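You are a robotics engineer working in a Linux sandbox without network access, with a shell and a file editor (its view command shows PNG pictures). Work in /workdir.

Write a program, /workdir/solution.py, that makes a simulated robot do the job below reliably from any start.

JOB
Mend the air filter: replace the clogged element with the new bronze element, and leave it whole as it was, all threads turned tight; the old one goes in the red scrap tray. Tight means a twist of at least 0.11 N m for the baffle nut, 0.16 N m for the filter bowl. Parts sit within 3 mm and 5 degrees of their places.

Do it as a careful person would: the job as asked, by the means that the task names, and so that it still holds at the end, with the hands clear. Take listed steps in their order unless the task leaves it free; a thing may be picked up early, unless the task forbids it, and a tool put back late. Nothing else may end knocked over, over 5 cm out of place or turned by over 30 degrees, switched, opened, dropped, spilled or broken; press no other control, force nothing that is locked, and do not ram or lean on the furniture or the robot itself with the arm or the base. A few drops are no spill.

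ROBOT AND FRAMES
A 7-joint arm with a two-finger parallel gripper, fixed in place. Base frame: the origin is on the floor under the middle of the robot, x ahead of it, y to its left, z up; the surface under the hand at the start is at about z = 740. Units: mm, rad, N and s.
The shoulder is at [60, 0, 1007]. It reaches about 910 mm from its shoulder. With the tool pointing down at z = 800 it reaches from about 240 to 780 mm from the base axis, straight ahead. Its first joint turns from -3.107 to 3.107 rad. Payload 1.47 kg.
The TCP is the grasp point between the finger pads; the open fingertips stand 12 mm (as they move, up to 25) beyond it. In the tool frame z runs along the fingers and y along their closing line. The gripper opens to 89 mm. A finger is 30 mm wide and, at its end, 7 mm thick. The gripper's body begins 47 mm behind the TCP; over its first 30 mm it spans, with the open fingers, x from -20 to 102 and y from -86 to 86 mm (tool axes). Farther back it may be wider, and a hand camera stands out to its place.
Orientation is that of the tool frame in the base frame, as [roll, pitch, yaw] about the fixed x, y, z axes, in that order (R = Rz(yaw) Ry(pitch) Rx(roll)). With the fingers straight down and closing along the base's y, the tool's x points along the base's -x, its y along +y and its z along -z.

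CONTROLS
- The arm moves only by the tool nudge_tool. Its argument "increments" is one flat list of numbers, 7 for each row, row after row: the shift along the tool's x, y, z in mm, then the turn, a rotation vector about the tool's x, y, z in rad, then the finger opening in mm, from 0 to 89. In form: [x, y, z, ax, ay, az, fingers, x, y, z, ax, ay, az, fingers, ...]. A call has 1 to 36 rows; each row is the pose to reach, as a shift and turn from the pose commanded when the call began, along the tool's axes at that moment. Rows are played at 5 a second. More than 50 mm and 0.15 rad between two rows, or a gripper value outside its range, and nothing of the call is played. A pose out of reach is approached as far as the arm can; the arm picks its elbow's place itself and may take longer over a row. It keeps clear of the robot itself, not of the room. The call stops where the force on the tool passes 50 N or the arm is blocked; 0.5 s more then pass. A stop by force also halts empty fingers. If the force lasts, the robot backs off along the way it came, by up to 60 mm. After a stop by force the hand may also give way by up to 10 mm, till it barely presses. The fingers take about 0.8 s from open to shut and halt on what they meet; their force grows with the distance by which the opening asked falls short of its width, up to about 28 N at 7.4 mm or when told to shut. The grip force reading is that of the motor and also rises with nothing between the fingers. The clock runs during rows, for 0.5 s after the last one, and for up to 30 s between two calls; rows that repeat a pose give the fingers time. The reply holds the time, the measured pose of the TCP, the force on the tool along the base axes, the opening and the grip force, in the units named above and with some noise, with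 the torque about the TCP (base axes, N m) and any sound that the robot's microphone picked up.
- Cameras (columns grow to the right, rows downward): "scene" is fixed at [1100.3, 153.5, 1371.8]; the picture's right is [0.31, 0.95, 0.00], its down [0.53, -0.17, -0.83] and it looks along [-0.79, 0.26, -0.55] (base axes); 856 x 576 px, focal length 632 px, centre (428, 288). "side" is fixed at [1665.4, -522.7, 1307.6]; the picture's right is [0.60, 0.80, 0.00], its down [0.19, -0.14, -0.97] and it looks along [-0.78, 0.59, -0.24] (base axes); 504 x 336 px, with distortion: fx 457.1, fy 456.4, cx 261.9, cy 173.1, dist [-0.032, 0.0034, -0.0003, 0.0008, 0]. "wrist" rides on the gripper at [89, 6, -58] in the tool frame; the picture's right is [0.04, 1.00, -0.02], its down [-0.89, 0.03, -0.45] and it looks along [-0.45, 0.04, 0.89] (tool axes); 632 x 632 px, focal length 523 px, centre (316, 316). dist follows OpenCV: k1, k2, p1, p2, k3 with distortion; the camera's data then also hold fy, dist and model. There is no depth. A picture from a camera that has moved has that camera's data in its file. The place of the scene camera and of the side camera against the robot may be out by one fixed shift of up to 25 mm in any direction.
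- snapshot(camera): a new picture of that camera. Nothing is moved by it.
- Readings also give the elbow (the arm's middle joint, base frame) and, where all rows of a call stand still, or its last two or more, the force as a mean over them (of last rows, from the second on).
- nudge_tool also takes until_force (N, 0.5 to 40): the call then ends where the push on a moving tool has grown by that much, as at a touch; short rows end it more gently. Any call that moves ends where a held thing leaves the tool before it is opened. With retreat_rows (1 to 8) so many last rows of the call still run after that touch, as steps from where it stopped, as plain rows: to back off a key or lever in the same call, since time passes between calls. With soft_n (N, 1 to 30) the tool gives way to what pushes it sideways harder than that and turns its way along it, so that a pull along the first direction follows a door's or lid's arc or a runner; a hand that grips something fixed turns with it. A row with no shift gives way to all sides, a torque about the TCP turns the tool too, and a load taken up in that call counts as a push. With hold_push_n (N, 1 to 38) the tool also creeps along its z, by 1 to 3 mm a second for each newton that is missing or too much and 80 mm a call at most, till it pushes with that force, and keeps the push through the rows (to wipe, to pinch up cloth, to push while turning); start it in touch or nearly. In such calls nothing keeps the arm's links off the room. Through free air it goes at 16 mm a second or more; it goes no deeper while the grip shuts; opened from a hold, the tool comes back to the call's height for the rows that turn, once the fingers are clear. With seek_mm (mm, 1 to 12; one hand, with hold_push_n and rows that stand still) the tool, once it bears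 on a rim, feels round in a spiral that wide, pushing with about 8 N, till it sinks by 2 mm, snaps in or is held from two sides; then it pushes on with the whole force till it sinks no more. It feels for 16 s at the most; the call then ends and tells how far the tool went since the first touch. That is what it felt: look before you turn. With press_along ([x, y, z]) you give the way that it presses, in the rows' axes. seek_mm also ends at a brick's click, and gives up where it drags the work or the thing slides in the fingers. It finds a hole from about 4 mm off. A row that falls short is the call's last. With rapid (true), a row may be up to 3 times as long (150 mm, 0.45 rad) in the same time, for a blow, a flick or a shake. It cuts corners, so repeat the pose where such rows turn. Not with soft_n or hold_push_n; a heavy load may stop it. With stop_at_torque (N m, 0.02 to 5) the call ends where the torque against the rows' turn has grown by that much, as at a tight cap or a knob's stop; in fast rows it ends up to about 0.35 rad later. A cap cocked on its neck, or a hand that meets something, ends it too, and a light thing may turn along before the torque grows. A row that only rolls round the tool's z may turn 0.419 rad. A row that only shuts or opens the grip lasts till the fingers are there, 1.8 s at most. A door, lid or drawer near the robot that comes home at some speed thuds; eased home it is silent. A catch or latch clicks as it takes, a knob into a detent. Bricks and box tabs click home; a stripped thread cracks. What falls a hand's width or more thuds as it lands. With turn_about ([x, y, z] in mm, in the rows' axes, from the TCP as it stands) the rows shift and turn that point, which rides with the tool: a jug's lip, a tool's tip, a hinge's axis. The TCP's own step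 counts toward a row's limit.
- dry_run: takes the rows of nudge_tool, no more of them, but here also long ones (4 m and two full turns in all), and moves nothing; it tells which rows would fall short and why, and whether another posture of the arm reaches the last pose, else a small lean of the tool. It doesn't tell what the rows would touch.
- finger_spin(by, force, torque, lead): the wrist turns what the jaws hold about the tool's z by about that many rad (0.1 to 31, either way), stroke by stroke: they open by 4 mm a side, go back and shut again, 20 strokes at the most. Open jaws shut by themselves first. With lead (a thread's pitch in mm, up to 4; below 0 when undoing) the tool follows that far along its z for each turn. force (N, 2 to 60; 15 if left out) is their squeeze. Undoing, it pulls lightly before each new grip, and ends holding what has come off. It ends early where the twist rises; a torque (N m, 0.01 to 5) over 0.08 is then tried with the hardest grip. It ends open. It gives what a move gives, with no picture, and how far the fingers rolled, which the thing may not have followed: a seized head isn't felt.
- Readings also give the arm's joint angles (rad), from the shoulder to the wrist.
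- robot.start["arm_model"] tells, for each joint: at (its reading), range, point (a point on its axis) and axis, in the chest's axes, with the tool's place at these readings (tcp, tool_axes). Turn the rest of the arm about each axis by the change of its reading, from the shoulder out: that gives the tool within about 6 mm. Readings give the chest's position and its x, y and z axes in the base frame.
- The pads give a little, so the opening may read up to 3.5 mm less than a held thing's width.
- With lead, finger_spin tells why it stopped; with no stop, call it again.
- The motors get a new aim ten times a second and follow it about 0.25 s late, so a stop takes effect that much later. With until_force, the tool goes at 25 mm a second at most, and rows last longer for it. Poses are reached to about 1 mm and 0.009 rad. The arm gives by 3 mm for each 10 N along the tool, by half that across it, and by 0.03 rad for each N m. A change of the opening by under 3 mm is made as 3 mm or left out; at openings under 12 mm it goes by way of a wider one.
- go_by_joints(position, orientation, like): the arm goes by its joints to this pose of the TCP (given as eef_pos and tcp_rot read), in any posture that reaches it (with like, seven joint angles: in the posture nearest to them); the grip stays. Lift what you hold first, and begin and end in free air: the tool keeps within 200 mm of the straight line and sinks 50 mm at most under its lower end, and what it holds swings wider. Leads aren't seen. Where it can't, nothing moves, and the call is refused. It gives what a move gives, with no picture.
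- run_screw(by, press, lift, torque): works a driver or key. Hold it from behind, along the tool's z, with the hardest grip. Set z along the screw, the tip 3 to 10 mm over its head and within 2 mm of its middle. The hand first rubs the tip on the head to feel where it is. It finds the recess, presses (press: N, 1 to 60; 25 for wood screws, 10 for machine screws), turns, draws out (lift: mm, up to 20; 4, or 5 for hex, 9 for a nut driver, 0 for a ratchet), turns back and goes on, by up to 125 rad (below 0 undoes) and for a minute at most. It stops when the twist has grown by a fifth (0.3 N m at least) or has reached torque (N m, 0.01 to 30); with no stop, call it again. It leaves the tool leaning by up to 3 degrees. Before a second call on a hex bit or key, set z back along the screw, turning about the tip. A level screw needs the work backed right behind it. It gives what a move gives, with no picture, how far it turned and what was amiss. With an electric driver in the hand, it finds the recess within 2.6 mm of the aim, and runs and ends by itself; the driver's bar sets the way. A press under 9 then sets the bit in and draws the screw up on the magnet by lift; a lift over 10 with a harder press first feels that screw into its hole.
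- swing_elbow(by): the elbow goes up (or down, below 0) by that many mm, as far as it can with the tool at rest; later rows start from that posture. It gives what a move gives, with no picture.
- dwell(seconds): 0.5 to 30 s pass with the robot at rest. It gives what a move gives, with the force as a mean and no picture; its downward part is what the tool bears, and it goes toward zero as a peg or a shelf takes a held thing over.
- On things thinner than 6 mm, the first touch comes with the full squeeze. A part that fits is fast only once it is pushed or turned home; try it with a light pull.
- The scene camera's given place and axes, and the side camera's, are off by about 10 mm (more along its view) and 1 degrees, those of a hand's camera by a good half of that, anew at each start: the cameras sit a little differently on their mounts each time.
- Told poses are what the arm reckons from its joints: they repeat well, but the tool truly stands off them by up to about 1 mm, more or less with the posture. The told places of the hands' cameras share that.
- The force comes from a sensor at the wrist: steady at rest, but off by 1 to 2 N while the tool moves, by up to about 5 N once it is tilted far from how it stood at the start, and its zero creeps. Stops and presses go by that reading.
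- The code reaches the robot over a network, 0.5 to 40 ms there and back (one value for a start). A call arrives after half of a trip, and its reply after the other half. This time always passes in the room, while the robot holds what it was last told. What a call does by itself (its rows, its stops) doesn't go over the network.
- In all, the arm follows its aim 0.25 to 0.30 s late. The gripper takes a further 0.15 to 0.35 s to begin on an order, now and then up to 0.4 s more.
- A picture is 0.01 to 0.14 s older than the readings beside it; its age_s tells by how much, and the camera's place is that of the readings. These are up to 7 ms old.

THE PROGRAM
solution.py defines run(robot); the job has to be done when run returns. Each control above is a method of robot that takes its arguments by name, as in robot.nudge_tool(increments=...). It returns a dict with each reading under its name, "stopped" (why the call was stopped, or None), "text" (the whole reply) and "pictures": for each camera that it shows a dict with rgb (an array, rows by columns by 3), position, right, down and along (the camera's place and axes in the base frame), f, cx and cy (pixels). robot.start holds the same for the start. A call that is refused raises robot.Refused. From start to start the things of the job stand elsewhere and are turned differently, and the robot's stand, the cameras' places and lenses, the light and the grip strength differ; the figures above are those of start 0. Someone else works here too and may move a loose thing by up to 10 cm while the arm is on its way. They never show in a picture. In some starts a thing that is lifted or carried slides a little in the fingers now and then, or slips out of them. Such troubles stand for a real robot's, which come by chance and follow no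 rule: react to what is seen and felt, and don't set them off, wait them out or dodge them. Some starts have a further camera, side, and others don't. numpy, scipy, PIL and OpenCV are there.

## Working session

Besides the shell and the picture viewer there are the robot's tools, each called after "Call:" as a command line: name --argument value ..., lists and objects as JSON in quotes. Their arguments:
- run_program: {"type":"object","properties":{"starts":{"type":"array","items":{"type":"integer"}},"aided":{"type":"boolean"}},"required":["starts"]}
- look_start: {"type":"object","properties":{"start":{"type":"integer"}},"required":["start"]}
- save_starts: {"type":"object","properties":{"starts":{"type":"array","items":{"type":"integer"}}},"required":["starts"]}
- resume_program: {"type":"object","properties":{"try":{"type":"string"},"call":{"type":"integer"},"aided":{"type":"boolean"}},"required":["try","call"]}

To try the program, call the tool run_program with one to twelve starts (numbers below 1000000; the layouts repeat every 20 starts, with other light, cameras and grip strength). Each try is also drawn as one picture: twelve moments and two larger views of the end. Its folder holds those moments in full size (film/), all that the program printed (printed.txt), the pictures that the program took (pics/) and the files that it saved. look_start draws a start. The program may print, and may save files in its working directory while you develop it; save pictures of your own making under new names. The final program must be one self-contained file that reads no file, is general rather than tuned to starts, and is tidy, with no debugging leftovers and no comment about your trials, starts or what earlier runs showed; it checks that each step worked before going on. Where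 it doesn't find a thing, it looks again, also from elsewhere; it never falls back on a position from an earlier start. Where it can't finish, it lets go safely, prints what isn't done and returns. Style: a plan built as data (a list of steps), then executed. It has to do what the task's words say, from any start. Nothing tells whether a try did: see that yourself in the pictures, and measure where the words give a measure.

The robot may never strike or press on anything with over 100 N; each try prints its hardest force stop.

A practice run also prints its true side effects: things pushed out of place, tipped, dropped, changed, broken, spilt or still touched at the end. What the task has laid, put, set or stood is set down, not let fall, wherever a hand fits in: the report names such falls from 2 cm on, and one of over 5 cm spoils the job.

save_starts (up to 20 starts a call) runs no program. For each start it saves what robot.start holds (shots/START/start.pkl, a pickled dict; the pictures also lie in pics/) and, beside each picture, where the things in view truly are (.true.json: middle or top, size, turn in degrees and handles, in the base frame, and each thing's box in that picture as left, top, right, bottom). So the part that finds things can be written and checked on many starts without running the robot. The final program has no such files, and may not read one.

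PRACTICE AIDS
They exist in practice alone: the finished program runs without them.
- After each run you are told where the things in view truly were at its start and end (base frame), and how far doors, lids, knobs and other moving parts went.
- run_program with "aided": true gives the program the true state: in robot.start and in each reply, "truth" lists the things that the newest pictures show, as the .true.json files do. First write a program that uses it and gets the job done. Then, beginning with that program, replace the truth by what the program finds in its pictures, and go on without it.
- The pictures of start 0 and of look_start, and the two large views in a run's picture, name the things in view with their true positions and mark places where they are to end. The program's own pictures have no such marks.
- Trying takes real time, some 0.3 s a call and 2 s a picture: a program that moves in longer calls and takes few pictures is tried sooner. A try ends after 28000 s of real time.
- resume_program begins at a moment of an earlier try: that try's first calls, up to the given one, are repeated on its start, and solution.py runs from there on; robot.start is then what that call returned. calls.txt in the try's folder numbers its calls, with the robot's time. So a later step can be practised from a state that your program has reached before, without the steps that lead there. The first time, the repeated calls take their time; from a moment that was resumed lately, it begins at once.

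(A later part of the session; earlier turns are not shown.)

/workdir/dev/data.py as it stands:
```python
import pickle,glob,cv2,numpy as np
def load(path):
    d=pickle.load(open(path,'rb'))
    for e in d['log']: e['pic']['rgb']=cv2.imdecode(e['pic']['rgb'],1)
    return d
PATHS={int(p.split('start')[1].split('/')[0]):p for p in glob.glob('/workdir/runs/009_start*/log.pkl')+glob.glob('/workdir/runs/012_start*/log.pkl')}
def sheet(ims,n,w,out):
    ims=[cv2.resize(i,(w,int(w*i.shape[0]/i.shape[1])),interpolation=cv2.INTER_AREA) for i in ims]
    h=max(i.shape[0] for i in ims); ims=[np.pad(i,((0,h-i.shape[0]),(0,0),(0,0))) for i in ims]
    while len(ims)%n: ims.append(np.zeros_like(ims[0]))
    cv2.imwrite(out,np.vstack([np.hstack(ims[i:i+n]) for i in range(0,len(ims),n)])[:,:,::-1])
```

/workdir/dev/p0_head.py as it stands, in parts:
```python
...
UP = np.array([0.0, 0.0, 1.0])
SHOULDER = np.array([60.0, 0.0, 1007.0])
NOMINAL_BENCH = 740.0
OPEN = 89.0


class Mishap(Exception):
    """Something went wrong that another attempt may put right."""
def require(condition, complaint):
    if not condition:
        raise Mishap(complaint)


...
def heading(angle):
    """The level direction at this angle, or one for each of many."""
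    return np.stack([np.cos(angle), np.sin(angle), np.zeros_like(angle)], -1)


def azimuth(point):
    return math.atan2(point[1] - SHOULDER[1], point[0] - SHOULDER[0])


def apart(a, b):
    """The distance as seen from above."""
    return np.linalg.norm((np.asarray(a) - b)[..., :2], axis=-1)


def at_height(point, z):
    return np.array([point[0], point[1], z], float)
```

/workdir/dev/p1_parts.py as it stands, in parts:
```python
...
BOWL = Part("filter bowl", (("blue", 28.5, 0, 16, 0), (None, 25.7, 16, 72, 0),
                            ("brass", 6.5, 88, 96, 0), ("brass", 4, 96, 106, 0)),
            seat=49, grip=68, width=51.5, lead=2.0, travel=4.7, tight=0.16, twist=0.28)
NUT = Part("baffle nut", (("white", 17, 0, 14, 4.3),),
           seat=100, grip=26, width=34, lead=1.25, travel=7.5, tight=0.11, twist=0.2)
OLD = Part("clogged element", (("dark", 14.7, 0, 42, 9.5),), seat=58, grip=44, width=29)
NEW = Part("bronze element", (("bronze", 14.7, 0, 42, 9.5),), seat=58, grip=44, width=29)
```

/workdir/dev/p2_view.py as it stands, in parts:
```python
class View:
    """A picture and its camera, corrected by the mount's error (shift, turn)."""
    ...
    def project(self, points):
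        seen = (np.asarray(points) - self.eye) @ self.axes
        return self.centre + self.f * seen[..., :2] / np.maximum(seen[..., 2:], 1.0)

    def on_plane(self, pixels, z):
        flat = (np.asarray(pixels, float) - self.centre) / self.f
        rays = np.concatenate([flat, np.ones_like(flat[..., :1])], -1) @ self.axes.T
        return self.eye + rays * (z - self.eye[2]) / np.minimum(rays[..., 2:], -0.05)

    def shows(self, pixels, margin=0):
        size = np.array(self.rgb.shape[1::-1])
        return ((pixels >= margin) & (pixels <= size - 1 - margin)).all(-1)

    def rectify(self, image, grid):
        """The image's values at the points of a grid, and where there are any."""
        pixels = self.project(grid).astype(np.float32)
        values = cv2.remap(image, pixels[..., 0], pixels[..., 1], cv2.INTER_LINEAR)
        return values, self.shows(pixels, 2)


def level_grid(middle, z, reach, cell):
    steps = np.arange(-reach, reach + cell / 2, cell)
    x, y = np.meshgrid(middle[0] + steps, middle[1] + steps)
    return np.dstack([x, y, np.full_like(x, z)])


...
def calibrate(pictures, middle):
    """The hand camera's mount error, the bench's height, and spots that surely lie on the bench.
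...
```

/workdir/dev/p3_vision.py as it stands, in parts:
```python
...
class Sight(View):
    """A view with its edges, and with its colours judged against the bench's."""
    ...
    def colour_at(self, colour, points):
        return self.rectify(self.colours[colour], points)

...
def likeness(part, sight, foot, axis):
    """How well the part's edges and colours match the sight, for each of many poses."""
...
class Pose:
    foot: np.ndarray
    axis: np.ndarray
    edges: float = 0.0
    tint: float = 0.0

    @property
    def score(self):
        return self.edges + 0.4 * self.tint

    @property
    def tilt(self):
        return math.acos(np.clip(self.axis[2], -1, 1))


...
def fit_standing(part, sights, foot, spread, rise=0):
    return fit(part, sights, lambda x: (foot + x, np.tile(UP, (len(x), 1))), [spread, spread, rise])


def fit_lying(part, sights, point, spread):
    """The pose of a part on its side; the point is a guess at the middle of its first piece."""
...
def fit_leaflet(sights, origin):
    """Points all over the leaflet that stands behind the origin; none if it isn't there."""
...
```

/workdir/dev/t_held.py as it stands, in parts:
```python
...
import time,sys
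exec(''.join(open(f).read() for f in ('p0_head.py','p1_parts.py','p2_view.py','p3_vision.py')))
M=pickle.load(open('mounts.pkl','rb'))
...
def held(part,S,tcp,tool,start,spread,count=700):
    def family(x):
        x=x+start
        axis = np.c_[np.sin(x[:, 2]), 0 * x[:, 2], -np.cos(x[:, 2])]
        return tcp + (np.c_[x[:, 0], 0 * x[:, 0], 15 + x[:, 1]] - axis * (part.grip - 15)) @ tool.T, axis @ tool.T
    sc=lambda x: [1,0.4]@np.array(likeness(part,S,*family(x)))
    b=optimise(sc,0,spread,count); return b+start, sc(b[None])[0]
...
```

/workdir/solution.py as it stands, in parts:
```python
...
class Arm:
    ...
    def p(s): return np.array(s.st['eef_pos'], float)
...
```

```bash
cd /workdir/dev; cat > p4_arm.py <<'E'


def tool_axes(yaw, lean=0.0):
    """The tool pointing down, turned about the vertical and leaning about its closing line."""
    return Rotation.from_euler("ZXY", [yaw, math.pi, lean]).as_matrix()


def wrap(angle):
    return (angle + math.pi) % math.tau - math.pi


def overreach(tcp, tool):
    """How far the wrist would have to go beyond the arm's stretch."""
    hand = tcp - 247 * tool[:, 2] - SHOULDER
    along = hand @ tool[:, 2]
    return math.hypot(along, np.linalg.norm(hand - along * tool[:, 2]) - 76) - 643


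def within_reach(tcp, tool):
    """The nearest point on the line from the shoulder's axis that the tool can get to."""
    outward = heading(azimuth(tcp))
    tcp = tcp + outward * max(270 - apart(tcp, SHOULDER), 0)
    while overreach(tcp, tool) > 0 and apart(tcp, SHOULDER) > 270:
        tcp = tcp - outward
    return tcp


def clearance(points, tcp, tool, opening):
    """The least distance from the hand to the points."""
    boxes = np.array([  # in the tool's axes: x from, x to, half of y, z to
        (-15, 15, opening / 2 + 12, 25), (-18, 18, 86, -8), (-40, 40, 86, -47),
        (-20, 102, 30, -47), (-75, 105, 60, -77)])
    x, y, z = ((points - tcp) @ tool).T[:, :, None]
    gaps = [np.maximum(boxes[:, 0] - x, x - boxes[:, 1]), abs(y) - boxes[:, 2], z - boxes[:, 3]]
    return np.linalg.norm(np.maximum(gaps, 0), axis=0).min(initial=999)


class Arm:
    """The robot's controls, in the base frame."""

    def __init__(self, robot):
        self.robot = robot
        self.reply = robot.start
        self.opening = OPEN

    @property
    def tcp(self):
        return np.array(self.reply["eef_pos"], float)

    @property
    def tool(self):
        return Rotation.from_euler("xyz", self.reply["tcp_rot"]).as_matrix()

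    @property
    def yaw(self):
        return math.atan2(self.tool[0, 1], -self.tool[1, 1])

    @property
    def lean(self):
        return math.atan2(self.tool[2, 0], -self.tool[2, 2])

    def call(self, control, **arguments):
        """Use a control, and tell why it stopped if it did."""
        self.reply = getattr(self.robot, control)(**arguments)
        return self.reply["stopped"] or ""

    def picture(self, camera="wrist"):
        self.call("snapshot", camera=camera)
        return self.reply["pictures"][camera]

    def play(self, rows, **options):
        increments = [float(value) for row in rows for value in (*row, self.opening)]
        return self.call("nudge_tool", increments=increments, **options)

    def set_fingers(self, opening):
        self.opening = opening
        self.play(np.zeros((1, 6)))

    def holds(self, part):
        return self.opening == 0 and abs(self.reply["grip_width"] - part.width) < 5

    def path(self, tcp, yaw, lean, step):
        """Poses along a straight line, with the wrist rolling the way that has room."""
        roll = -self.reply["joint angles"][6]
        roll += wrap(self.yaw - azimuth(self.tcp) - roll)
        turn = wrap(azimuth(tcp) - azimuth(self.tcp)) + wrap(yaw - azimuth(tcp)) - roll
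        shift, tip = tcp - self.tcp, lean - self.lean
        count = math.ceil(max(np.linalg.norm(shift) / step, math.hypot(turn, tip) / 0.13, 1))
        shares = np.arange(1, count + 1) / count
        tools = [tool_axes(self.yaw + turn * k, self.lean + tip * k) for k in shares]
        return [(within_reach(self.tcp + shift * k, tool), tool) for k, tool in zip(shares, tools)]

    def move(self, tcp, yaw=None, lean=None, step=30, touch=None):
        """Go to a pose. With touch (N), stop on meeting something and tell whether that happened."""
        poses = self.path(tcp, self.yaw if yaw is None else yaw, self.lean if lean is None else lean, step)
        options = {"until_force": touch} if touch else {}
        for first in range(0, len(poses), 22):
            rows = [np.r_[(point - self.tcp) @ self.tool, Rotation.from_matrix(self.tool.T @ tool).as_rotvec()]
                    for point, tool in poses[first:first + 22]]
            stop = self.play(rows + rows[-1:], **options)
            if "as much as was asked" in stop:
                return True
            require(not stop, f"the arm stopped: {stop}")
        return False

    def settle(self, tcp, yaw, lean=0.0):
        """Go to a pose, and make up for what the move fell short by."""
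        for _ in range(3):
            self.move(tcp, yaw, lean)
            if np.linalg.norm(self.tcp - within_reach(tcp, self.tool)) < 0.7:
                break
E
cat > p5_bench.py <<'E'


def column(foot, radius, height):
    """Points over the top of an upright cylinder."""
    rings = heading(np.linspace(0, math.tau, 24, endpoint=False)) * np.reshape([1, 0.5], (2, 1, 1))
    return foot + UP * height + radius * rings.reshape(-1, 3)


def depth_inside(outline, point):
    return cv2.pointPolygonTest(np.float32(outline[:, :2]), (float(point[0]), float(point[1])), True)


def centroid(outline):
    moments = cv2.moments(np.float32(outline[:, :2]))
    return np.array([moments["m10"] / moments["m00"], moments["m01"] / moments["m00"], outline[0, 2]])


def scene_sight(picture):
    height, width = picture["rgb"].shape[:2]
    middle = picture["rgb"][height // 3:-height // 3, width // 3:-width // 3]
    return Sight(picture, np.zeros(6), np.median(middle, axis=(0, 1)))


class Bench:
    """What is known of the bench and the things on it, and the looking that keeps it known."""

    def __init__(self, arm):
        self.arm = arm
        self.mount = np.zeros(6)
        self.z = NOMINAL_BENCH
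        self.colour = None
        self.filter = None               # the point of the bench under the filter's stud
        self.leaflet = np.zeros((0, 3))
        self.ground = np.zeros((0, 3))   # spots with bare bench all round them
        self.tray = None                 # its outline
        self.places = {}                 # where each part was last seen

    def on_filter(self, pose):
        return apart(pose.foot, self.filter) < 12 and pose.foot[2] > self.z + 30

    def in_tray(self, pose):
        return depth_inside(self.tray, pose.foot + pose.axis * OLD.height / 2) > 10

    def obstacles(self, but=None):
        """Points on the tops of everything that is known to stand here."""
        points = [self.leaflet]
        if self.filter is not None:
            points += [column(self.filter, *size) for size in ((75, 8), (58, 38), (36, 58), (6, 112))]
        if self.tray is not None:
            rim = np.linspace(self.tray, np.roll(self.tray, 1, axis=0), 12).reshape(-1, 3)
            points.append(rim + UP * 15)
        for part, pose in self.places.items():
            for _, radius, low, high, _ in part.pieces * (part != but):
                points += [column(pose.foot + pose.axis * along, radius, radius * math.sin(pose.tilt))
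                           for along in (low, high)]
        return np.concatenate(points)

    def roomiest(self, poses, opening, but=None):
        """Of some (tcp, yaw, lean), the one in reach that is clear of things and easy on the wrist."""
        points = self.obstacles(but)

        def merit(pose):
            tcp, yaw, lean = pose
            tool, roll = tool_axes(yaw, lean), abs(wrap(yaw - azimuth(tcp)))
            awkward = 10 * max(overreach(tcp, tool), 0) + 2 * roll + 100 * (roll > 2.6) + 15 * abs(lean)
            return min(clearance(points, tcp, tool, opening), 30) - awkward

        return max(poses, key=merit)

    def travel(self, tcp, yaw, lean=0.0, hang=25):
        """Go up, over whatever is in the way, and down; a load reaches hang below the TCP."""
        arm, points = self.arm, self.obstacles()
        z = max(self.z + hang + (170 if self.places.get(BOWL) and self.on_filter(self.places[BOWL]) else 125), tcp[2])
        while z < self.z + 320 and any(clearance(points, at_height(point, z), tool, OPEN) < 15
                                       for point, tool in arm.path(tcp, yaw, lean, 30)):
            z += 20
        if apart(arm.tcp, tcp) > 10 or abs(wrap(yaw - arm.yaw)) + abs(lean - arm.lean) > 0.1:
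            if arm.tcp[2] < z - 3:
                arm.move(at_height(arm.tcp, z))
            arm.move(at_height(tcp, z), yaw, lean)
        arm.settle(tcp, yaw, lean)

    def sight(self):
        return Sight(self.arm.picture(), self.mount, self.colour)

    def picture_from(self, point, roll, height, ahead=0, aside=0):
        """A picture from over a point, the TCP ahead and aside of it along the tool's level axes."""
        yaw = azimuth(point) + roll
        self.travel(at_height(point, self.z + height) + tool_axes(yaw) @ [ahead, aside, 0], yaw)
        return self.arm.picture()

    def blob_middles(self, part, sight, z):
        """Where things of the part's colour and rough size stand or lie at level z."""
        colour, radius, _, high, _ = part.pieces[0]
        blobs = sight.blobs(colour, z + high / 2, 0.2 * radius ** 2, 16 * radius ** 2)
        middles = [at_height(centroid(sight.on_plane(blob, z + high / 2)), z) for blob in blobs]
        return [m for m in middles if 200 < apart(m, SHOULDER) < 860 and not self.printed(m, sight)][:4]

    def printed(self, point, sight):
        """Whether the sight shows the leaflet where the point would be."""
        face = self.leaflet[(self.leaflet - sight.eye) @ sight.axes[:, 2] > 20]
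        if len(face) < 3:
            return False
        outline = cv2.convexHull(np.float32(sight.project(face)))[:, 0]
        return depth_inside(outline, sight.project(point)) > 0

    def spot(self, part, sight):
        """The part's pose on the bench, if the sight shows it there."""
        poses = []
        for middle in self.blob_middles(part, sight, self.z):
            poses.append(fit_standing(part, [sight], middle, part.radius))
            poses.append(fit_lying(part, [sight], middle + UP * part.radius, part.radius))
        return max((p for p in poses if p.convincing), key=lambda p: p.score, default=None)

    def confirm(self, part, pose, sights, spread=8):
        """The part's pose, if the sights show it at about the pose given."""
        if self.on_filter(pose):
            middle = self.filter + UP * (part.seat + part.travel / 2)
            pose = fit_standing(part, sights, middle, spread, rise=part.travel / 2 + 3)
        elif pose.tilt < 1:
            pose = fit_standing(part, sights, at_height(pose.foot, self.z), spread)
        else:
            pose = fit_lying(part, sights, pose.foot + pose.axis * part.pieces[0][3] / 2, spread)
        return pose if pose.convincing else None

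    def spot_tray(self, sight):
        """The outline of the tray or of as much of it as shows, and whether that is all of it."""
        for blob in sight.blobs("red", self.z + 15, 2500, 26000):
            outline = sight.on_plane(blob, self.z + 15)
            short, long = sorted(cv2.minAreaRect(np.float32(outline[:, :2]))[1])
            if short < 140 and long < 175 and apart(centroid(outline), self.filter) < 600:
                return outline, short > 90 and long > 120 and sight.shows(blob, 2).all()
        return None, False

    def take_stock(self, sight, parts=(BOWL, NUT, NEW), held=None):
        """Note where the sight shows the tray and the loose parts."""
        outline, whole = self.spot_tray(sight)
        if whole:
            self.tray = outline
        for part in parts:
            pose = self.places.get(part)
            if part != held and not (pose and self.on_filter(pose)):
                pose = pose and self.confirm(part, pose, [sight]) or self.spot(part, sight)
                if pose:
                    self.places[part] = pose

    def lookouts(self):
        """Points, rolls and heights that between them show the whole bench."""
        for shift, rolls in ((0, (0, 1.6, -1.6)), (-0.55, (0, 1.6, -1.6, -2.5)), (0.3, (-1.6, 0, 2.5))):
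            point = SHOULDER + 520 * heading(azimuth(self.filter) + shift)
            for roll in rolls:
                yield point, roll, 320

    def scene_hints(self, find):
        """Lookouts over the points that find picks out of a new picture of the scene camera."""
        for point in find(scene_sight(self.arm.picture("scene"))):
            yield point, 0, 270

    def locate(self, part):
        """Find a part: where it was, else where the scene camera suggests, else anywhere."""
        last = self.places.pop(part, None)
        lookouts = itertools.chain(
            [(last.foot, 0, 215), (last.foot, 0, 300)] if last else [],
            self.scene_hints(lambda sight: self.blob_middles(part, sight, self.z)), self.lookouts())
        seated = Pose(self.filter + UP * part.seat, UP)
        if last:
            self.places[part] = last
        for point, roll, height in lookouts:
            sight = Sight(self.picture_from(point, roll, height, ahead=30), self.mount, self.colour)
            self.take_stock(sight, [other for other in (BOWL, NUT, NEW) if other != part])
            pose = (last and self.confirm(part, last, [sight]) or self.spot(part, sight)
                    or self.confirm(part, seated, [sight]))
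            if pose:
                self.places[part] = pose
                return pose
        raise Mishap(f"the {part.name} is nowhere to be seen")

    def locate_tray(self):
        """Find the tray in the same way."""
        def reds(sight):
            return [centroid(sight.on_plane(blob, self.z)) for blob in sight.blobs("red", self.z, 6000, 50000)[:3]]

        last = [] if self.tray is None else [(centroid(self.tray), 0, 260)]
        for point, roll, height in itertools.chain(last, self.scene_hints(reds), self.lookouts()):
            for _ in range(3):
                sight = Sight(self.picture_from(point, roll, height, ahead=20), self.mount, self.colour)
                outline, whole = self.spot_tray(sight)
                if whole:
                    self.tray = outline
                    return
                if outline is None:
                    break
                point, height = centroid(outline), 300
        raise Mishap("the scrap tray is nowhere to be seen")

    def free_spot(self, part):
        """A handy place on the bare bench with room round it for the hand."""
        require(len(self.ground), "there is no free place on the bench")
        points = self.obstacles(but=part)

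        def merit(spot):
            tall = points[points[:, 2] > self.z + 45]
            room = min(apart(points, spot).min(), 75) + 0.5 * min(apart(tall, spot).min(), 125)
            stretch = max(abs(apart(spot, SHOULDER) - 480) - 130, 0)
            return room + min((apart(self.ground, spot) < 60).sum(), 12) - 0.1 * apart(spot, self.filter) - stretch

        return at_height(max(self.ground, key=merit), self.z)

    def find_filter(self):
        """Find the filter by its blue collar, to within the hand camera's unknown mount error."""
        def bowls(sight):
            poses = [fit_standing(BOWL, [sight], middle, 30, rise=15)
                     for middle in self.blob_middles(BOWL, sight, self.z + BOWL.seat)]
            return [pose.foot for pose in sorted(poses, key=lambda p: -p.score) if pose.score > 0.55]

        sweep = [(SHOULDER + 580 * heading(azimuth(self.arm.tcp) + turn), 0, 330)
                 for turn in (0, 0.4, -0.4, 0.8, -0.8, 1.2, -1.2)]
        for point, roll, height in itertools.chain(self.scene_hints(bowls), sweep):
            picture = self.picture_from(point, roll, max(height, 305), ahead=30)
            view = View(picture)
            colours, shown = view.rectify(view.rgb, level_grid(point, self.z, 150, 5))
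            self.colour = np.median(colours[shown], axis=0)
            for foot in bowls(Sight(picture, self.mount, self.colour)):
                self.filter = at_height(foot, self.z)
                self.places = {BOWL: Pose(self.filter + UP * BOWL.seat, UP)}
                return
        raise Mishap("the filter is nowhere to be seen")

    def feel_height(self, spot):
        """The bench's height at a bare spot, by a light touch of the shut fingers."""
        arm = self.arm
        yaws = azimuth(spot) + np.linspace(-2.4, 2.4, 13)
        _, yaw, _ = self.roomiest([(spot + UP * FINGERTIP, yaw, 0) for yaw in yaws], 0)
        arm.opening = 0
        self.travel(spot + UP * (FINGERTIP + 30), yaw)
        require(arm.move(spot + UP * (FINGERTIP - 30), step=2, touch=3), "the bench isn't where it seemed")
        arm.move(arm.tcp + UP * 3)
        require(arm.move(arm.tcp - UP * 7, step=0.5, touch=2), "the bench isn't where it seemed")
        z = arm.tcp[2] - FINGERTIP
        arm.move(arm.tcp + UP * 50)
        arm.opening = OPEN
        return z

    def survey(self):
        """Look all round the filter: calibrate the hand camera and map the bench."""
        self.mount, self.z = np.zeros(6), NOMINAL_BENCH
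        self.find_filter()
        rolls = np.array([2.4, 0.8, -0.8, -2.4, -1.6, 0, 1.6])
        pictures = [self.picture_from(self.filter, *lookout) for lookout in zip(
            rolls, [305] * 4 + [215] * 3, [0, 40, -10, 30, 20, 0, 20], [40, -40, 40, -40, 0, 25, -25])]
        self.mount, self.z, spots = calibrate(pictures, self.filter)
        require(len(spots) > 80, "the hand camera could not be calibrated")
        views = [View(picture, self.mount) for picture in pictures]
        samples = [view.rectify(view.rgb, level_grid(self.filter, self.z, 170, 5)) for view in views[:4]]
        self.colour = np.median(np.concatenate([colours[shown] for colours, shown in samples]), axis=0)
        self.map_out(pictures, spots)
        z = self.feel_height(self.free_spot(None))
        self.mount[:3] += (z - self.z) * views[0].axes[2]
        self.z = z
        self.map_out(pictures, spots)

    def map_out(self, pictures, spots):
        sights = [Sight(picture, self.mount, self.colour) for picture in pictures]
        bowl = fit_standing(BOWL, sights[4:], at_height(self.filter, self.z + BOWL.seat), 20, rise=4)
        require(bowl.convincing, "the filter doesn't show clearly")
        self.filter, self.places = at_height(bowl.foot, self.z), {BOWL: bowl}
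        self.leaflet = fit_leaflet(sights[:4], self.filter)
        for sight in sights[:4]:
            self.take_stock(sight, [NEW])
        spots = np.array([at_height(s, self.z) for i, s in enumerate(spots) if (apart(spots[:i], s) > 12).all()])
        patches = spots[:, None] + level_grid([0, 0], 0, 32, 8).reshape(1, -1, 3)
        bare = np.max([np.prod(sight.colour_at("bench", patches), axis=0) for sight in sights], axis=0).mean(1)
        spots = spots[bare > 0.75]
        self.ground = np.array([spot for spot in spots if (apart(spots, spot) < 42).sum() >= 6])
E
cat > p6_job.py <<'E'


@dataclass
class Hold:
    """How a part sits in the jaws: its foot in the tool's axes, and the lean that stands it upright."""
    part: Part
    foot: np.ndarray
    lean: float

    def tcp_for(self, foot, yaw):
        return foot - tool_axes(yaw, self.lean) @ self.foot


class Mechanic:
    """The steps of the job. Each finds out how things stand, so it can be tried again."""

    def __init__(self, robot):
        self.arm = Arm(robot)
        self.bench = Bench(self.arm)
        self.hold = None

    def survey(self):
        self.bench.survey()

    def set_aside(self, part):
        """Take a part off the filter and stand it on the bench."""
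        bench = self.bench
        bench.places.setdefault(part, Pose(bench.filter + UP * part.seat, UP))
        if bench.on_filter(bench.locate(part)):
            self.take(part)
            self.park()

    def scrap(self, part):
        """Bring a part into the scrap tray."""
        bench = self.bench
        bench.locate_tray()
        bench.places.setdefault(part, Pose(bench.filter + UP * part.seat, UP))
        if not bench.in_tray(bench.locate(part)):
            self.take(part)
            self.set_down(lambda: at_height(centroid(bench.tray), bench.z + 4))
            require(bench.in_tray(bench.places[part]), f"the {part.name} isn't in the tray")

    def mount(self, part):
        """Put a part in its place on the filter, and screw it tight if it has a thread."""
        self.bench.locate(part)
        self.take(part)
        self.lower_onto_filter()
        if part.lead:
            self.tighten(part)
        self.let_go()
        self.check_seat(part)

    def withdraw(self):
        """Let go of anything held, standing it on the bench, and raise the hand."""
        arm = self.arm
        if self.hold and arm.holds(self.hold.part):
            self.park()
        self.let_go()
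        arm.move(at_height(arm.tcp, max(arm.tcp[2], self.bench.z + 260)), lean=0)

    def take(self, part):
        """Grip a part where it was just seen, unscrew it if it is on its thread, and lift it."""
        arm, bench = self.arm, self.bench
        pose = bench.places[part]
        arm.opening = part.width + 24
        yaws = azimuth(pose.foot) + np.linspace(-2.5, 2.5, 26)
        tcp, yaw, lean = bench.roomiest([(pose.foot + UP * part.grip, yaw, 0) for yaw in yaws], arm.opening, part)
        bench.travel(tcp + UP * 70, yaw, lean)
        pose = bench.confirm(part, pose, [bench.sight()])
        require(pose, f"the {part.name} isn't where it was")
        bench.places[part] = pose
        fitted = bench.on_filter(pose)
        if fitted:
            tcp = bench.filter + UP * (part.seat + part.grip)
        else:
            tcp = pose.foot + UP * part.grip
        arm.settle(tcp + UP * 45, yaw, lean)
        require(not arm.move(tcp, step=5, touch=8), f"the fingers met something at the {part.name}")
        arm.settle(tcp, yaw, lean)
        if fitted and part.lead:
            self.unscrew(part)
        else:
            arm.set_fingers(0)
        require(arm.holds(part), f"the fingers missed the {part.name}")
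        self.hold = Hold(part, np.array([0, 0, part.grip]), lean)
        del bench.places[part]
        require(not arm.move(arm.tcp + UP * 20, step=4, touch=25), f"the {part.name} doesn't come free")
        self.check_hold()

    def check_hold(self):
        require(self.arm.holds(self.hold.part), f"the {self.hold.part.name} slipped out of the fingers")

    def unscrew(self, part):
        """Turn a part until it has come off its thread; it is then still held."""
        arm, start, undone = self.arm, self.arm.tcp, 0.0
        for _ in range(8):
            stop = arm.call("finger_spin", by=-12.5, force=28, lead=-part.lead)
            undone += abs(arm.reply["fingers rolled"]) * part.lead / math.tau
            if "come off" in stop:
                arm.opening = 0
                return
            arm.opening = part.width + 10
            arm.set_fingers(arm.opening)
            arm.settle(start + UP * min(undone, part.travel), azimuth(start) + (0.5 if stop else wrap(arm.yaw - azimuth(start))))
            if stop:
                arm.set_fingers(0)
                arm.play([[0, 0, 0.1 * k, 0, 0, 0.33 * k] for k in (1, 2, 3)], stop_at_torque=0.3)
        raise Mishap(f"the {part.name} doesn't come off its thread")

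    def carry_to(self, foot, height):
        """Carry the held part over a place, its foot that high above it. Returns the hand's yaw."""
        arm, bench, hold = self.arm, self.bench, self.hold
        yaws = azimuth(foot) + np.linspace(-2.5, 2.5, 26)
        tcp, yaw, lean = bench.roomiest([(hold.tcp_for(foot, yaw), yaw, hold.lean) for yaw in yaws],
                                        hold.part.width + 20)
        bench.travel(tcp + UP * height, yaw, lean, hang=tcp[2] - foot[2])
        self.check_hold()
        return yaw

    def park(self):
        self.set_down(lambda: self.bench.free_spot(self.hold.part))

    def set_down(self, choose):
        """Stand the held part at the place that choose gives, once a look shows that it still does."""
        arm, bench, part = self.arm, self.bench, self.hold.part
        for _ in range(4):
            foot = choose()
            yaw = self.carry_to(foot, 130)
            bench.take_stock(bench.sight(), held=part)
            if apart(choose(), foot) < 15:
                break
        tcp = self.hold.tcp_for(foot, yaw)
        require(not arm.move(tcp + UP * 20, step=8, touch=5), "something is in the way")
        require(arm.move(tcp - UP * 15, step=1.5, touch=3), f"nothing bears the {part.name}")
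        self.check_hold()
        bench.places[part] = Pose(foot, UP)
        self.let_go()
        pose = bench.confirm(part, bench.places[part], [bench.sight()])
        require(pose, f"the {part.name} doesn't stand where it was put")
        bench.places[part] = pose

    def let_go(self):
        """Open the fingers and draw them back."""
        arm = self.arm
        arm.set_fingers(self.hold.part.width + 20 if self.hold else max(arm.opening, 50))
        self.hold = None
        arm.move(arm.tcp - 70 * arm.tool[:, 2], step=15)
        arm.opening = OPEN

    def lower_onto_filter(self):
        """Lower the held part over the stud until it rests on its seat or on the start of its thread."""
        arm, bench, hold, part = self.arm, self.bench, self.hold, self.hold.part
        rest = bench.filter + UP * (part.seat + part.travel)
        yaw = self.carry_to(rest, 128 - part.seat - part.travel)
        bench.sight()
        tcp = hold.tcp_for(rest, yaw)
        if not arm.move(tcp + UP * 12, step=5, touch=4):
            arm.settle(tcp + UP * 12, yaw, hold.lean)
            arm.move(tcp - UP * 10, step=1, touch=3)
        self.check_hold()
        if arm.tcp[2] > tcp[2] + 1.5:
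            arm.play(np.zeros((10, 6)), hold_push_n=6, seek_mm=5)
        else:
            arm.play(np.zeros((5, 6)), hold_push_n=6)
        self.check_hold()
        require(abs(arm.tcp[2] - tcp[2]) < 3, f"the {part.name} doesn't go on")
        bench.places[part] = Pose(rest, UP)

    def tighten(self, part):
        arm, turned = self.arm, 0.0
        for _ in range(4):
            stop = arm.call("finger_spin", by=31, force=28, lead=part.lead, torque=part.twist)
            turned += abs(arm.reply["fingers rolled"])
            if stop:
                break
        arm.opening = part.width + 10
        require("rose to the torque" in stop, f"the {part.name} doesn't get tight")
        require(turned * part.lead / math.tau > 0.7 * part.travel, f"the {part.name} jams on its thread")

    def check_seat(self, part):
        """See from two sides that a part sits where it belongs."""
        bench = self.bench
        height = part.seat + part.grip + 80
        sights = [Sight(bench.picture_from(bench.filter, roll, height), bench.mount, bench.colour)
                  for roll in (-1.2, 1.2)]
        pose = bench.confirm(part, bench.places[part], sights)
        require(pose, f"the {part.name} isn't on the filter")
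        bench.places[part] = pose
        error = pose.foot - bench.filter - UP * part.seat
        require(apart(error, 0) < 2 and abs(error[2]) < 3, f"the {part.name} sits {error.round(1)} mm off its place")


@dataclass(frozen=True)
class Step:
    goal: str
    action: Callable
    parts: tuple = ()


PLAN = [
    Step("find the filter and map the bench", Mechanic.survey),
    Step("unscrew the filter bowl and stand it aside", Mechanic.set_aside, (BOWL,)),
    Step("unscrew the baffle nut and lay it aside", Mechanic.set_aside, (NUT,)),
    Step("put the clogged element in the scrap tray", Mechanic.scrap, (OLD,)),
    Step("seat the bronze element", Mechanic.mount, (NEW,)),
    Step("screw the baffle nut on tight", Mechanic.mount, (NUT,)),
    Step("screw the filter bowl on tight", Mechanic.mount, (BOWL,)),
    Step("see that the clogged element is still in the tray", Mechanic.scrap, (OLD,)),
    Step("take the hand clear", Mechanic.withdraw),
]
ATTEMPTS = 4


def attempt(mechanic, step):
    """Do one step; if it goes wrong, free the hand safely and return False."""
    try:
        step.action(mechanic, *step.parts)
        return True
    except (Mishap, mechanic.arm.robot.Refused) as trouble:
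        print(f"Trying to {step.goal}: {trouble}.")
    for _ in range(3):
        try:
            mechanic.withdraw()
            break
        except (Mishap, mechanic.arm.robot.Refused) as trouble:
            print(f"Freeing the hand: {trouble}.")
    return False


def run(robot):
    mechanic = Mechanic(robot)
    for number, step in enumerate(PLAN):
        if not any(attempt(mechanic, step) for _ in range(ATTEMPTS)):
            print("Not done:", "; ".join(rest.goal for rest in PLAN[number:]))
            return
    print("The filter is mended.")
E
python3 - <<'E'
s=open('p3_vision.py').read()
s=s.replace('''    @property
    def tilt(self):''','''    @property
    def convincing(self):
        return self.edges > 0.36 and self.score > 0.58

    @property
    def tilt(self):''')
open('p3_vision.py','w').write(s)
s=open('p0_head.py').read()
s=s.replace("OPEN = 89.0\n","OPEN = 89.0\nFINGERTIP = 24.2  # how far the shut fingers reach beyond the TCP\n")
open('p0_head.py','w').write(s)
E
cat > build.sh <<'E'
#!/bin/bash
# build.sh [extra files]: assemble solution.py
cd /workdir/dev; cat p0_head.py p1_parts.py p2_view.py p3_vision.py p4_arm.py p5_bench.py p6_job.py "$@" > ../solution.py; python3 -m py_compile ../solution.py && wc -l ../solution.py
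E
chmod +x build.sh; ./build.sh
cat > t_spot.py <<'E'
from data import *
import time,sys
exec(open('../solution.py').read())
M=pickle.load(open('mounts.pkl','rb'))
def bench_colour(d):
    px=[]
    for e in d['log'][:4]:
        v=View(e['pic']); c,ok=v.rectify(v.rgb,level_grid(d['F'],d['T'],170,5)); px.append(c[ok])
    return np.median(np.concatenate(px),0)
rows=[]
for s in map(int,sys.argv[2:]):
    d=load(PATHS[s]); T=d['T']; bc=bench_colour(d); b=Bench(None); b.z=T; b.filter=np.array([*d['F'],T]); b.colour=bc
    b.leaflet=fit_leaflet([Sight(e['pic'],M[s],bc) for e in d['log'][:4]],b.filter)
    for i,e in enumerate(d['log']):
        if e['cam']!='wrist' or e['tag'].split(' ')[0] not in ('survey','high','done','over'): continue
        S=Sight(e['pic'],M[s],bc)
        o,whole=b.spot_tray(S); tt=np.array(e['known']['red scrap tray']['top'])
        if whole: rows.append((s,i,e['tag'],'tray',float(apart(centroid(o),tt))))
        for part in (BOWL,NUT,OLD,NEW):
            t=e['known'][part.name]; foot=np.array([*t['centre'][:2],t['foot_top_z'][0]],float)
            if e['tag'].startswith('over') and e['tag'].endswith(part.name): continue
            vis=foot[2]<T+10 and S.shows(S.project(np.array([foot,foot+UP*part.height])),20).all()
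            got=False
            for m in b.blob_middles(part,S,T):
                for kind,po in (('st',fit_standing(part,[S],m,part.radius)),('ly',fit_lying(part,[S],m+UP*part.radius,part.radius))):
                    err=np.linalg.norm(po.foot-foot); ok=kind=='st' and err<8; got|=ok
                    rows.append((s,i,e['tag'],part.name,kind,ok,vis,float(apart(po.foot,foot)),float(apart(po.foot,b.filter)),po.edges,po.tint,po.score))
            if vis and not got: rows.append((s,i,e['tag'],part.name,'miss'))
pickle.dump(rows,open(sys.argv[1],'wb'))
E
export OMP_NUM_THREADS=1; time (python3 t_spot.py ../tmp/sp1.pkl 1 2 4 5 6 7 & python3 t_spot.py ../tmp/sp2.pkl 8 9 10 11 12 13 14; wait)
cat > t_spot2.py <<'E'
import pickle,numpy as np
R=pickle.load(open('../tmp/sp1.pkl','rb'))+pickle.load(open('../tmp/sp2.pkl','rb'))
print('tray err',np.percentile([r[4] for r in R if r[3]=='tray'],[50,90,100]).round(1))
f=lambda r: (r[0],r[1],r[2][:9],r[4],int(r[7]),int(r[8]),*(round(float(v),2) for v in r[9:]))
for n in ('filter bowl','baffle nut','clogged element','bronze element'):
    A=[r for r in R if r[3]==n]; t=sorted([r for r in A if r[4]!='miss' and r[5] and r[6]],key=lambda r:r[-1]); w=sorted([r for r in A if r[4]!='miss' and not r[5]],key=lambda r:-r[-1])
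    print(n,len(t),'miss',[r[:3] for r in A if r[4]=='miss']); print('  true low',[f(r) for r in t[:5]],'median',f(t[len(t)//2])); print('  false far',[f(r) for r in w if r[7]>45][:6]); print('  false near',[f(r) for r in w if r[7]<=45][:6])
E
python3 t_spot2.py
```

```text
996 ../solution.py
tray err [ 5.4  7.1 21.5]
filter bowl 40 miss []
  true low [(9, 19, 'over baff', 'st', 1, 150, 0.39, 0.6, 0.63), (8, 22, 'high baff', 'st', 0, 149, 0.39, 0.64, 0.65), (1, 19, 'over baff', 'st', 1, 149, 0.4, 0.63, 0.65), (14, 19, 'over baff', 'st', 0, 150, 0.41, 0.61, 0.66), (8, 37, 'high baff', 'st', 0, 150, 0.41, 0.65, 0.67)] median (5, 14, 'high filt', 'st', 1, 149, 0.56, 0.71, 0.84)
  false far [(1, 1, 'survey', 'ly', 560, 560, 0.39, 0.76, 0.69), (1, 1, 'survey', 'ly', 560, 560, 0.39, 0.75, 0.69), (5, 2, 'survey', 'ly', 538, 538, 0.31, 0.82, 0.64), (13, 30, 'high bron', 'ly', 568, 531, 0.39, 0.39, 0.55), (10, 1, 'survey', 'ly', 537, 537, 0.37, 0.43, 0.55), (2, 1, 'survey', 'ly', 49, 49, 0.42, 0.31, 0.54)]
  false near [(11, 2, 'survey', 'st', 11, 11, 0.5, 0.72, 0.78), (5, 1, 'survey', 'st', 9, 9, 0.46, 0.79, 0.78), (6, 0, 'survey', 'st', 11, 11, 0.44, 0.84, 0.77), (2, 2, 'survey', 'st', 17, 17, 0.47, 0.74, 0.77), (2, 1, 'survey', 'st', 15, 15, 0.45, 0.8, 0.77), (14, 2, 'survey', 'st', 19, 19, 0.44, 0.8, 0.76)]
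baffle nut 47 miss [(13, 26, 'over clogged element')]
  true low [(2, 30, 'high bron', 'st', 1, 121, 0.47, 0.29, 0.59), (12, 22, 'high baff', 'st', 1, 119, 0.67, 0.65, 0.93), (12, 37, 'high baff', 'st', 1, 119, 0.68, 0.63, 0.93), (12, 35, 'over filt', 'st', 1, 119, 0.68, 0.63, 0.93), (4, 35, 'over filt', 'st', 0, 119, 0.68, 0.63, 0.93)] median (6, 29, 'high clog', 'st', 1, 120, 0.76, 0.68, 1.03)
  false far [(8, 11, 'over filt', 'ly', 164, 164, 0.79, 0.95, 1.17), (7, 14, 'high filt', 'ly', 144, 144, 0.74, 0.96, 1.13), (7, 44, 'high filt', 'ly', 140, 140, 0.74, 0.91, 1.1), (13, 1, 'survey', 'ly', 516, 516, 0.72, 0.92, 1.09), (1, 2, 'survey', 'ly', 444, 444, 0.77, 0.76, 1.07), (2, 0, 'survey', 'ly', 479, 479, 0.68, 0.96, 1.07)]
  false near [(10, 49, 'over filt', 'ly', 27, 27, 0.61, 0.82, 0.94), (10, 49, 'over filt', 'ly', 27, 27, 0.61, 0.82, 0.93), (1, 14, 'high filt', 'ly', 44, 44, 0.65, 0.69, 0.93), (13, 30, 'high bron', 'ly', 10, 111, 0.56, 0.92, 0.93), (10, 49, 'over filt', 'ly', 34, 34, 0.63, 0.71, 0.91), (11, 35, 'over filt', 'ly', 3, 117, 0.52, 0.92, 0.89)]
clogged element 19 miss [(1, 50, 'done'), (12, 35, 'over filter bronze element'), (12, 42, 'over filter baffle nut'), (12, 49, 'over filter filter bowl')]
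  true low [(9, 29, 'high clog', 'st', 2, 222, 0.84, 0.61, 1.08), (1, 29, 'high clog', 'st', 1, 213, 0.8, 0.73, 1.09), (14, 50, 'done', 'st', 3, 162, 0.84, 0.63, 1.1), (11, 29, 'high clog', 'st', 1, 261, 0.89, 0.61, 1.13), (14, 29, 'high clog', 'st', 1, 158, 0.87, 0.65, 1.13)] median (4, 29, 'high clog', 'st', 2, 232, 0.87, 0.77, 1.17)
  false far [(12, 29, 'high clog', 'ly', 136, 273, 0.79, 1.0, 1.19), (7, 30, 'high bron', 'ly', 299, 287, 0.75, 1.0, 1.15), (6, 37, 'high baff', 'ly', 303, 215, 0.74, 1.0, 1.13), (13, 37, 'high baff', 'ly', 271, 231, 0.75, 0.92, 1.12), (6, 35, 'over filt', 'ly', 556, 319, 0.78, 0.8, 1.1), (7, 44, 'high filt', 'ly', 584, 333, 0.8, 0.75, 1.1)]
  false near [(2, 30, 'high bron', 'ly', 16, 163, 0.69, 0.92, 1.06), (8, 2, 'survey', 'ly', 30, 30, 0.76, 0.71, 1.04), (14, 14, 'high filt', 'ly', 33, 33, 0.6, 0.85, 0.94), (6, 50, 'done', 'ly', 34, 303, 0.61, 0.81, 0.93), (8, 2, 'survey', 'ly', 29, 29, 0.64, 0.73, 0.93), (9, 22, 'high baff', 'ly', 30, 30, 0.78, 0.35, 0.92)]
bronze element 48 miss [(2, 26, 'over clogged element'), (6, 26, 'over clogged element'), (9, 26, 'over clogged element')]
  true low [(11, 29, 'high clog', 'st', 0, 404, 0.37, 0.17, 0.43), (14, 26, 'over clog', 'st', 0, 227, 0.57, 0.44, 0.74), (10, 0, 'survey', 'st', 3, 309, 0.58, 0.6, 0.82), (12, 30, 'high bron', 'st', 1, 306, 0.74, 0.83, 1.08), (1, 30, 'high bron', 'st', 0, 160, 0.76, 0.8, 1.08)] median (7, 19, 'over baff', 'st', 0, 86, 0.78, 0.93, 1.15)
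  false far [(11, 44, 'high filt', 'ly', 65, 65, 0.66, 0.98, 1.05), (6, 2, 'survey', 'ly', 557, 456, 0.66, 0.93, 1.03), (5, 2, 'survey', 'ly', 553, 609, 0.63, 0.96, 1.02), (8, 44, 'high filt', 'ly', 72, 73, 0.59, 0.98, 0.98), (7, 44, 'high filt', 'ly', 63, 64, 0.59, 0.96, 0.97), (13, 2, 'survey', 'ly', 704, 471, 0.75, 0.46, 0.93)]
  false near [(8, 22, 'high baff', 'ly', 12, 144, 0.6, 0.94, 0.98), (13, 26, 'over clog', 'ly', 13, 239, 0.61, 0.91, 0.97), (11, 26, 'over clog', 'ly', 31, 434, 0.64, 0.84, 0.97), (13, 1, 'survey', 'ly', 13, 240, 0.56, 0.94, 0.94), (13, 29, 'high clog', 'ly', 19, 245, 0.56, 0.92, 0.92), (6, 29, 'high clog', 'ly', 28, 79, 0.53, 0.98, 0.92)]
real	4m27.918s
user	7m57.503s
sys	0m2.252s
```

```bash
cd /workdir/dev; wc -l p*.py; cat > t_spot3.py <<'E'
from data import *
exec(open('../solution.py').read())
M=pickle.load(open('mounts.pkl','rb'))
def bench_colour(d):
    px=[]
    for e in d['log'][:4]:
        v=View(e['pic']); c,ok=v.rectify(v.rgb,level_grid(d['F'],d['T'],170,5)); px.append(c[ok])
    return np.median(np.concatenate(px),0)
def draw(s,part,pose):
    im=cv2.resize(s.rgb,None,fx=3,fy=3,interpolation=cv2.INTER_CUBIC); pts=[]
    old=s.edge_at
    def spy(p,t): pts.append(s.project(p)[0]); return old(p,t)
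    s.edge_at=spy; likeness(part,s,pose.foot[None],pose.axis[None]); s.edge_at=old
    P=np.concatenate(pts)*3+1
    for u in P: cv2.circle(im,(int(u[0]),int(u[1])),2,(0,255,0),-1)
    c=(P.min(0)+P.max(0))/2; r=np.ptp(P,axis=0).max()*1.2
    return cv2.getRectSubPix(im,(int(2*r),int(2*r)),tuple(map(float,c)))
if __name__=='__main__':
  ims=[]
  for s,i,part in [(8,11,NUT),(7,14,NUT),(13,1,NUT),(1,2,NUT),(2,0,NUT),(12,29,OLD),(7,30,OLD),(6,37,OLD),(13,37,OLD),(11,44,NEW),(6,2,NEW),(5,2,NEW),(8,44,NEW),(1,1,BOWL),(5,2,BOWL)]:
    d=load(PATHS[s]); T=d['T']; bc=bench_colour(d); b=Bench(None); b.z=T; b.filter=np.array([*d['F'],T]); b.colour=bc
    b.leaflet=fit_leaflet([Sight(e['pic'],M[s],bc) for e in d['log'][:4]],b.filter)
    S=Sight(d['log'][i]['pic'],M[s],bc)
    po=max([fit_lying(part,[S],m+UP*part.radius,part.radius) for m in b.blob_middles(part,S,T)],key=lambda p:p.score)
    ims.append(draw(S,part,po))
  sheet(ims,5,360,'../tmp/a.png')
E
python3 t_spot3.py
```

```text
   51 p0_head.py
   31 p1_parts.py
  105 p2_view.py
  188 p3_vision.py
  111 p4_arm.py
  274 p5_bench.py
  236 p6_job.py
  996 total
```

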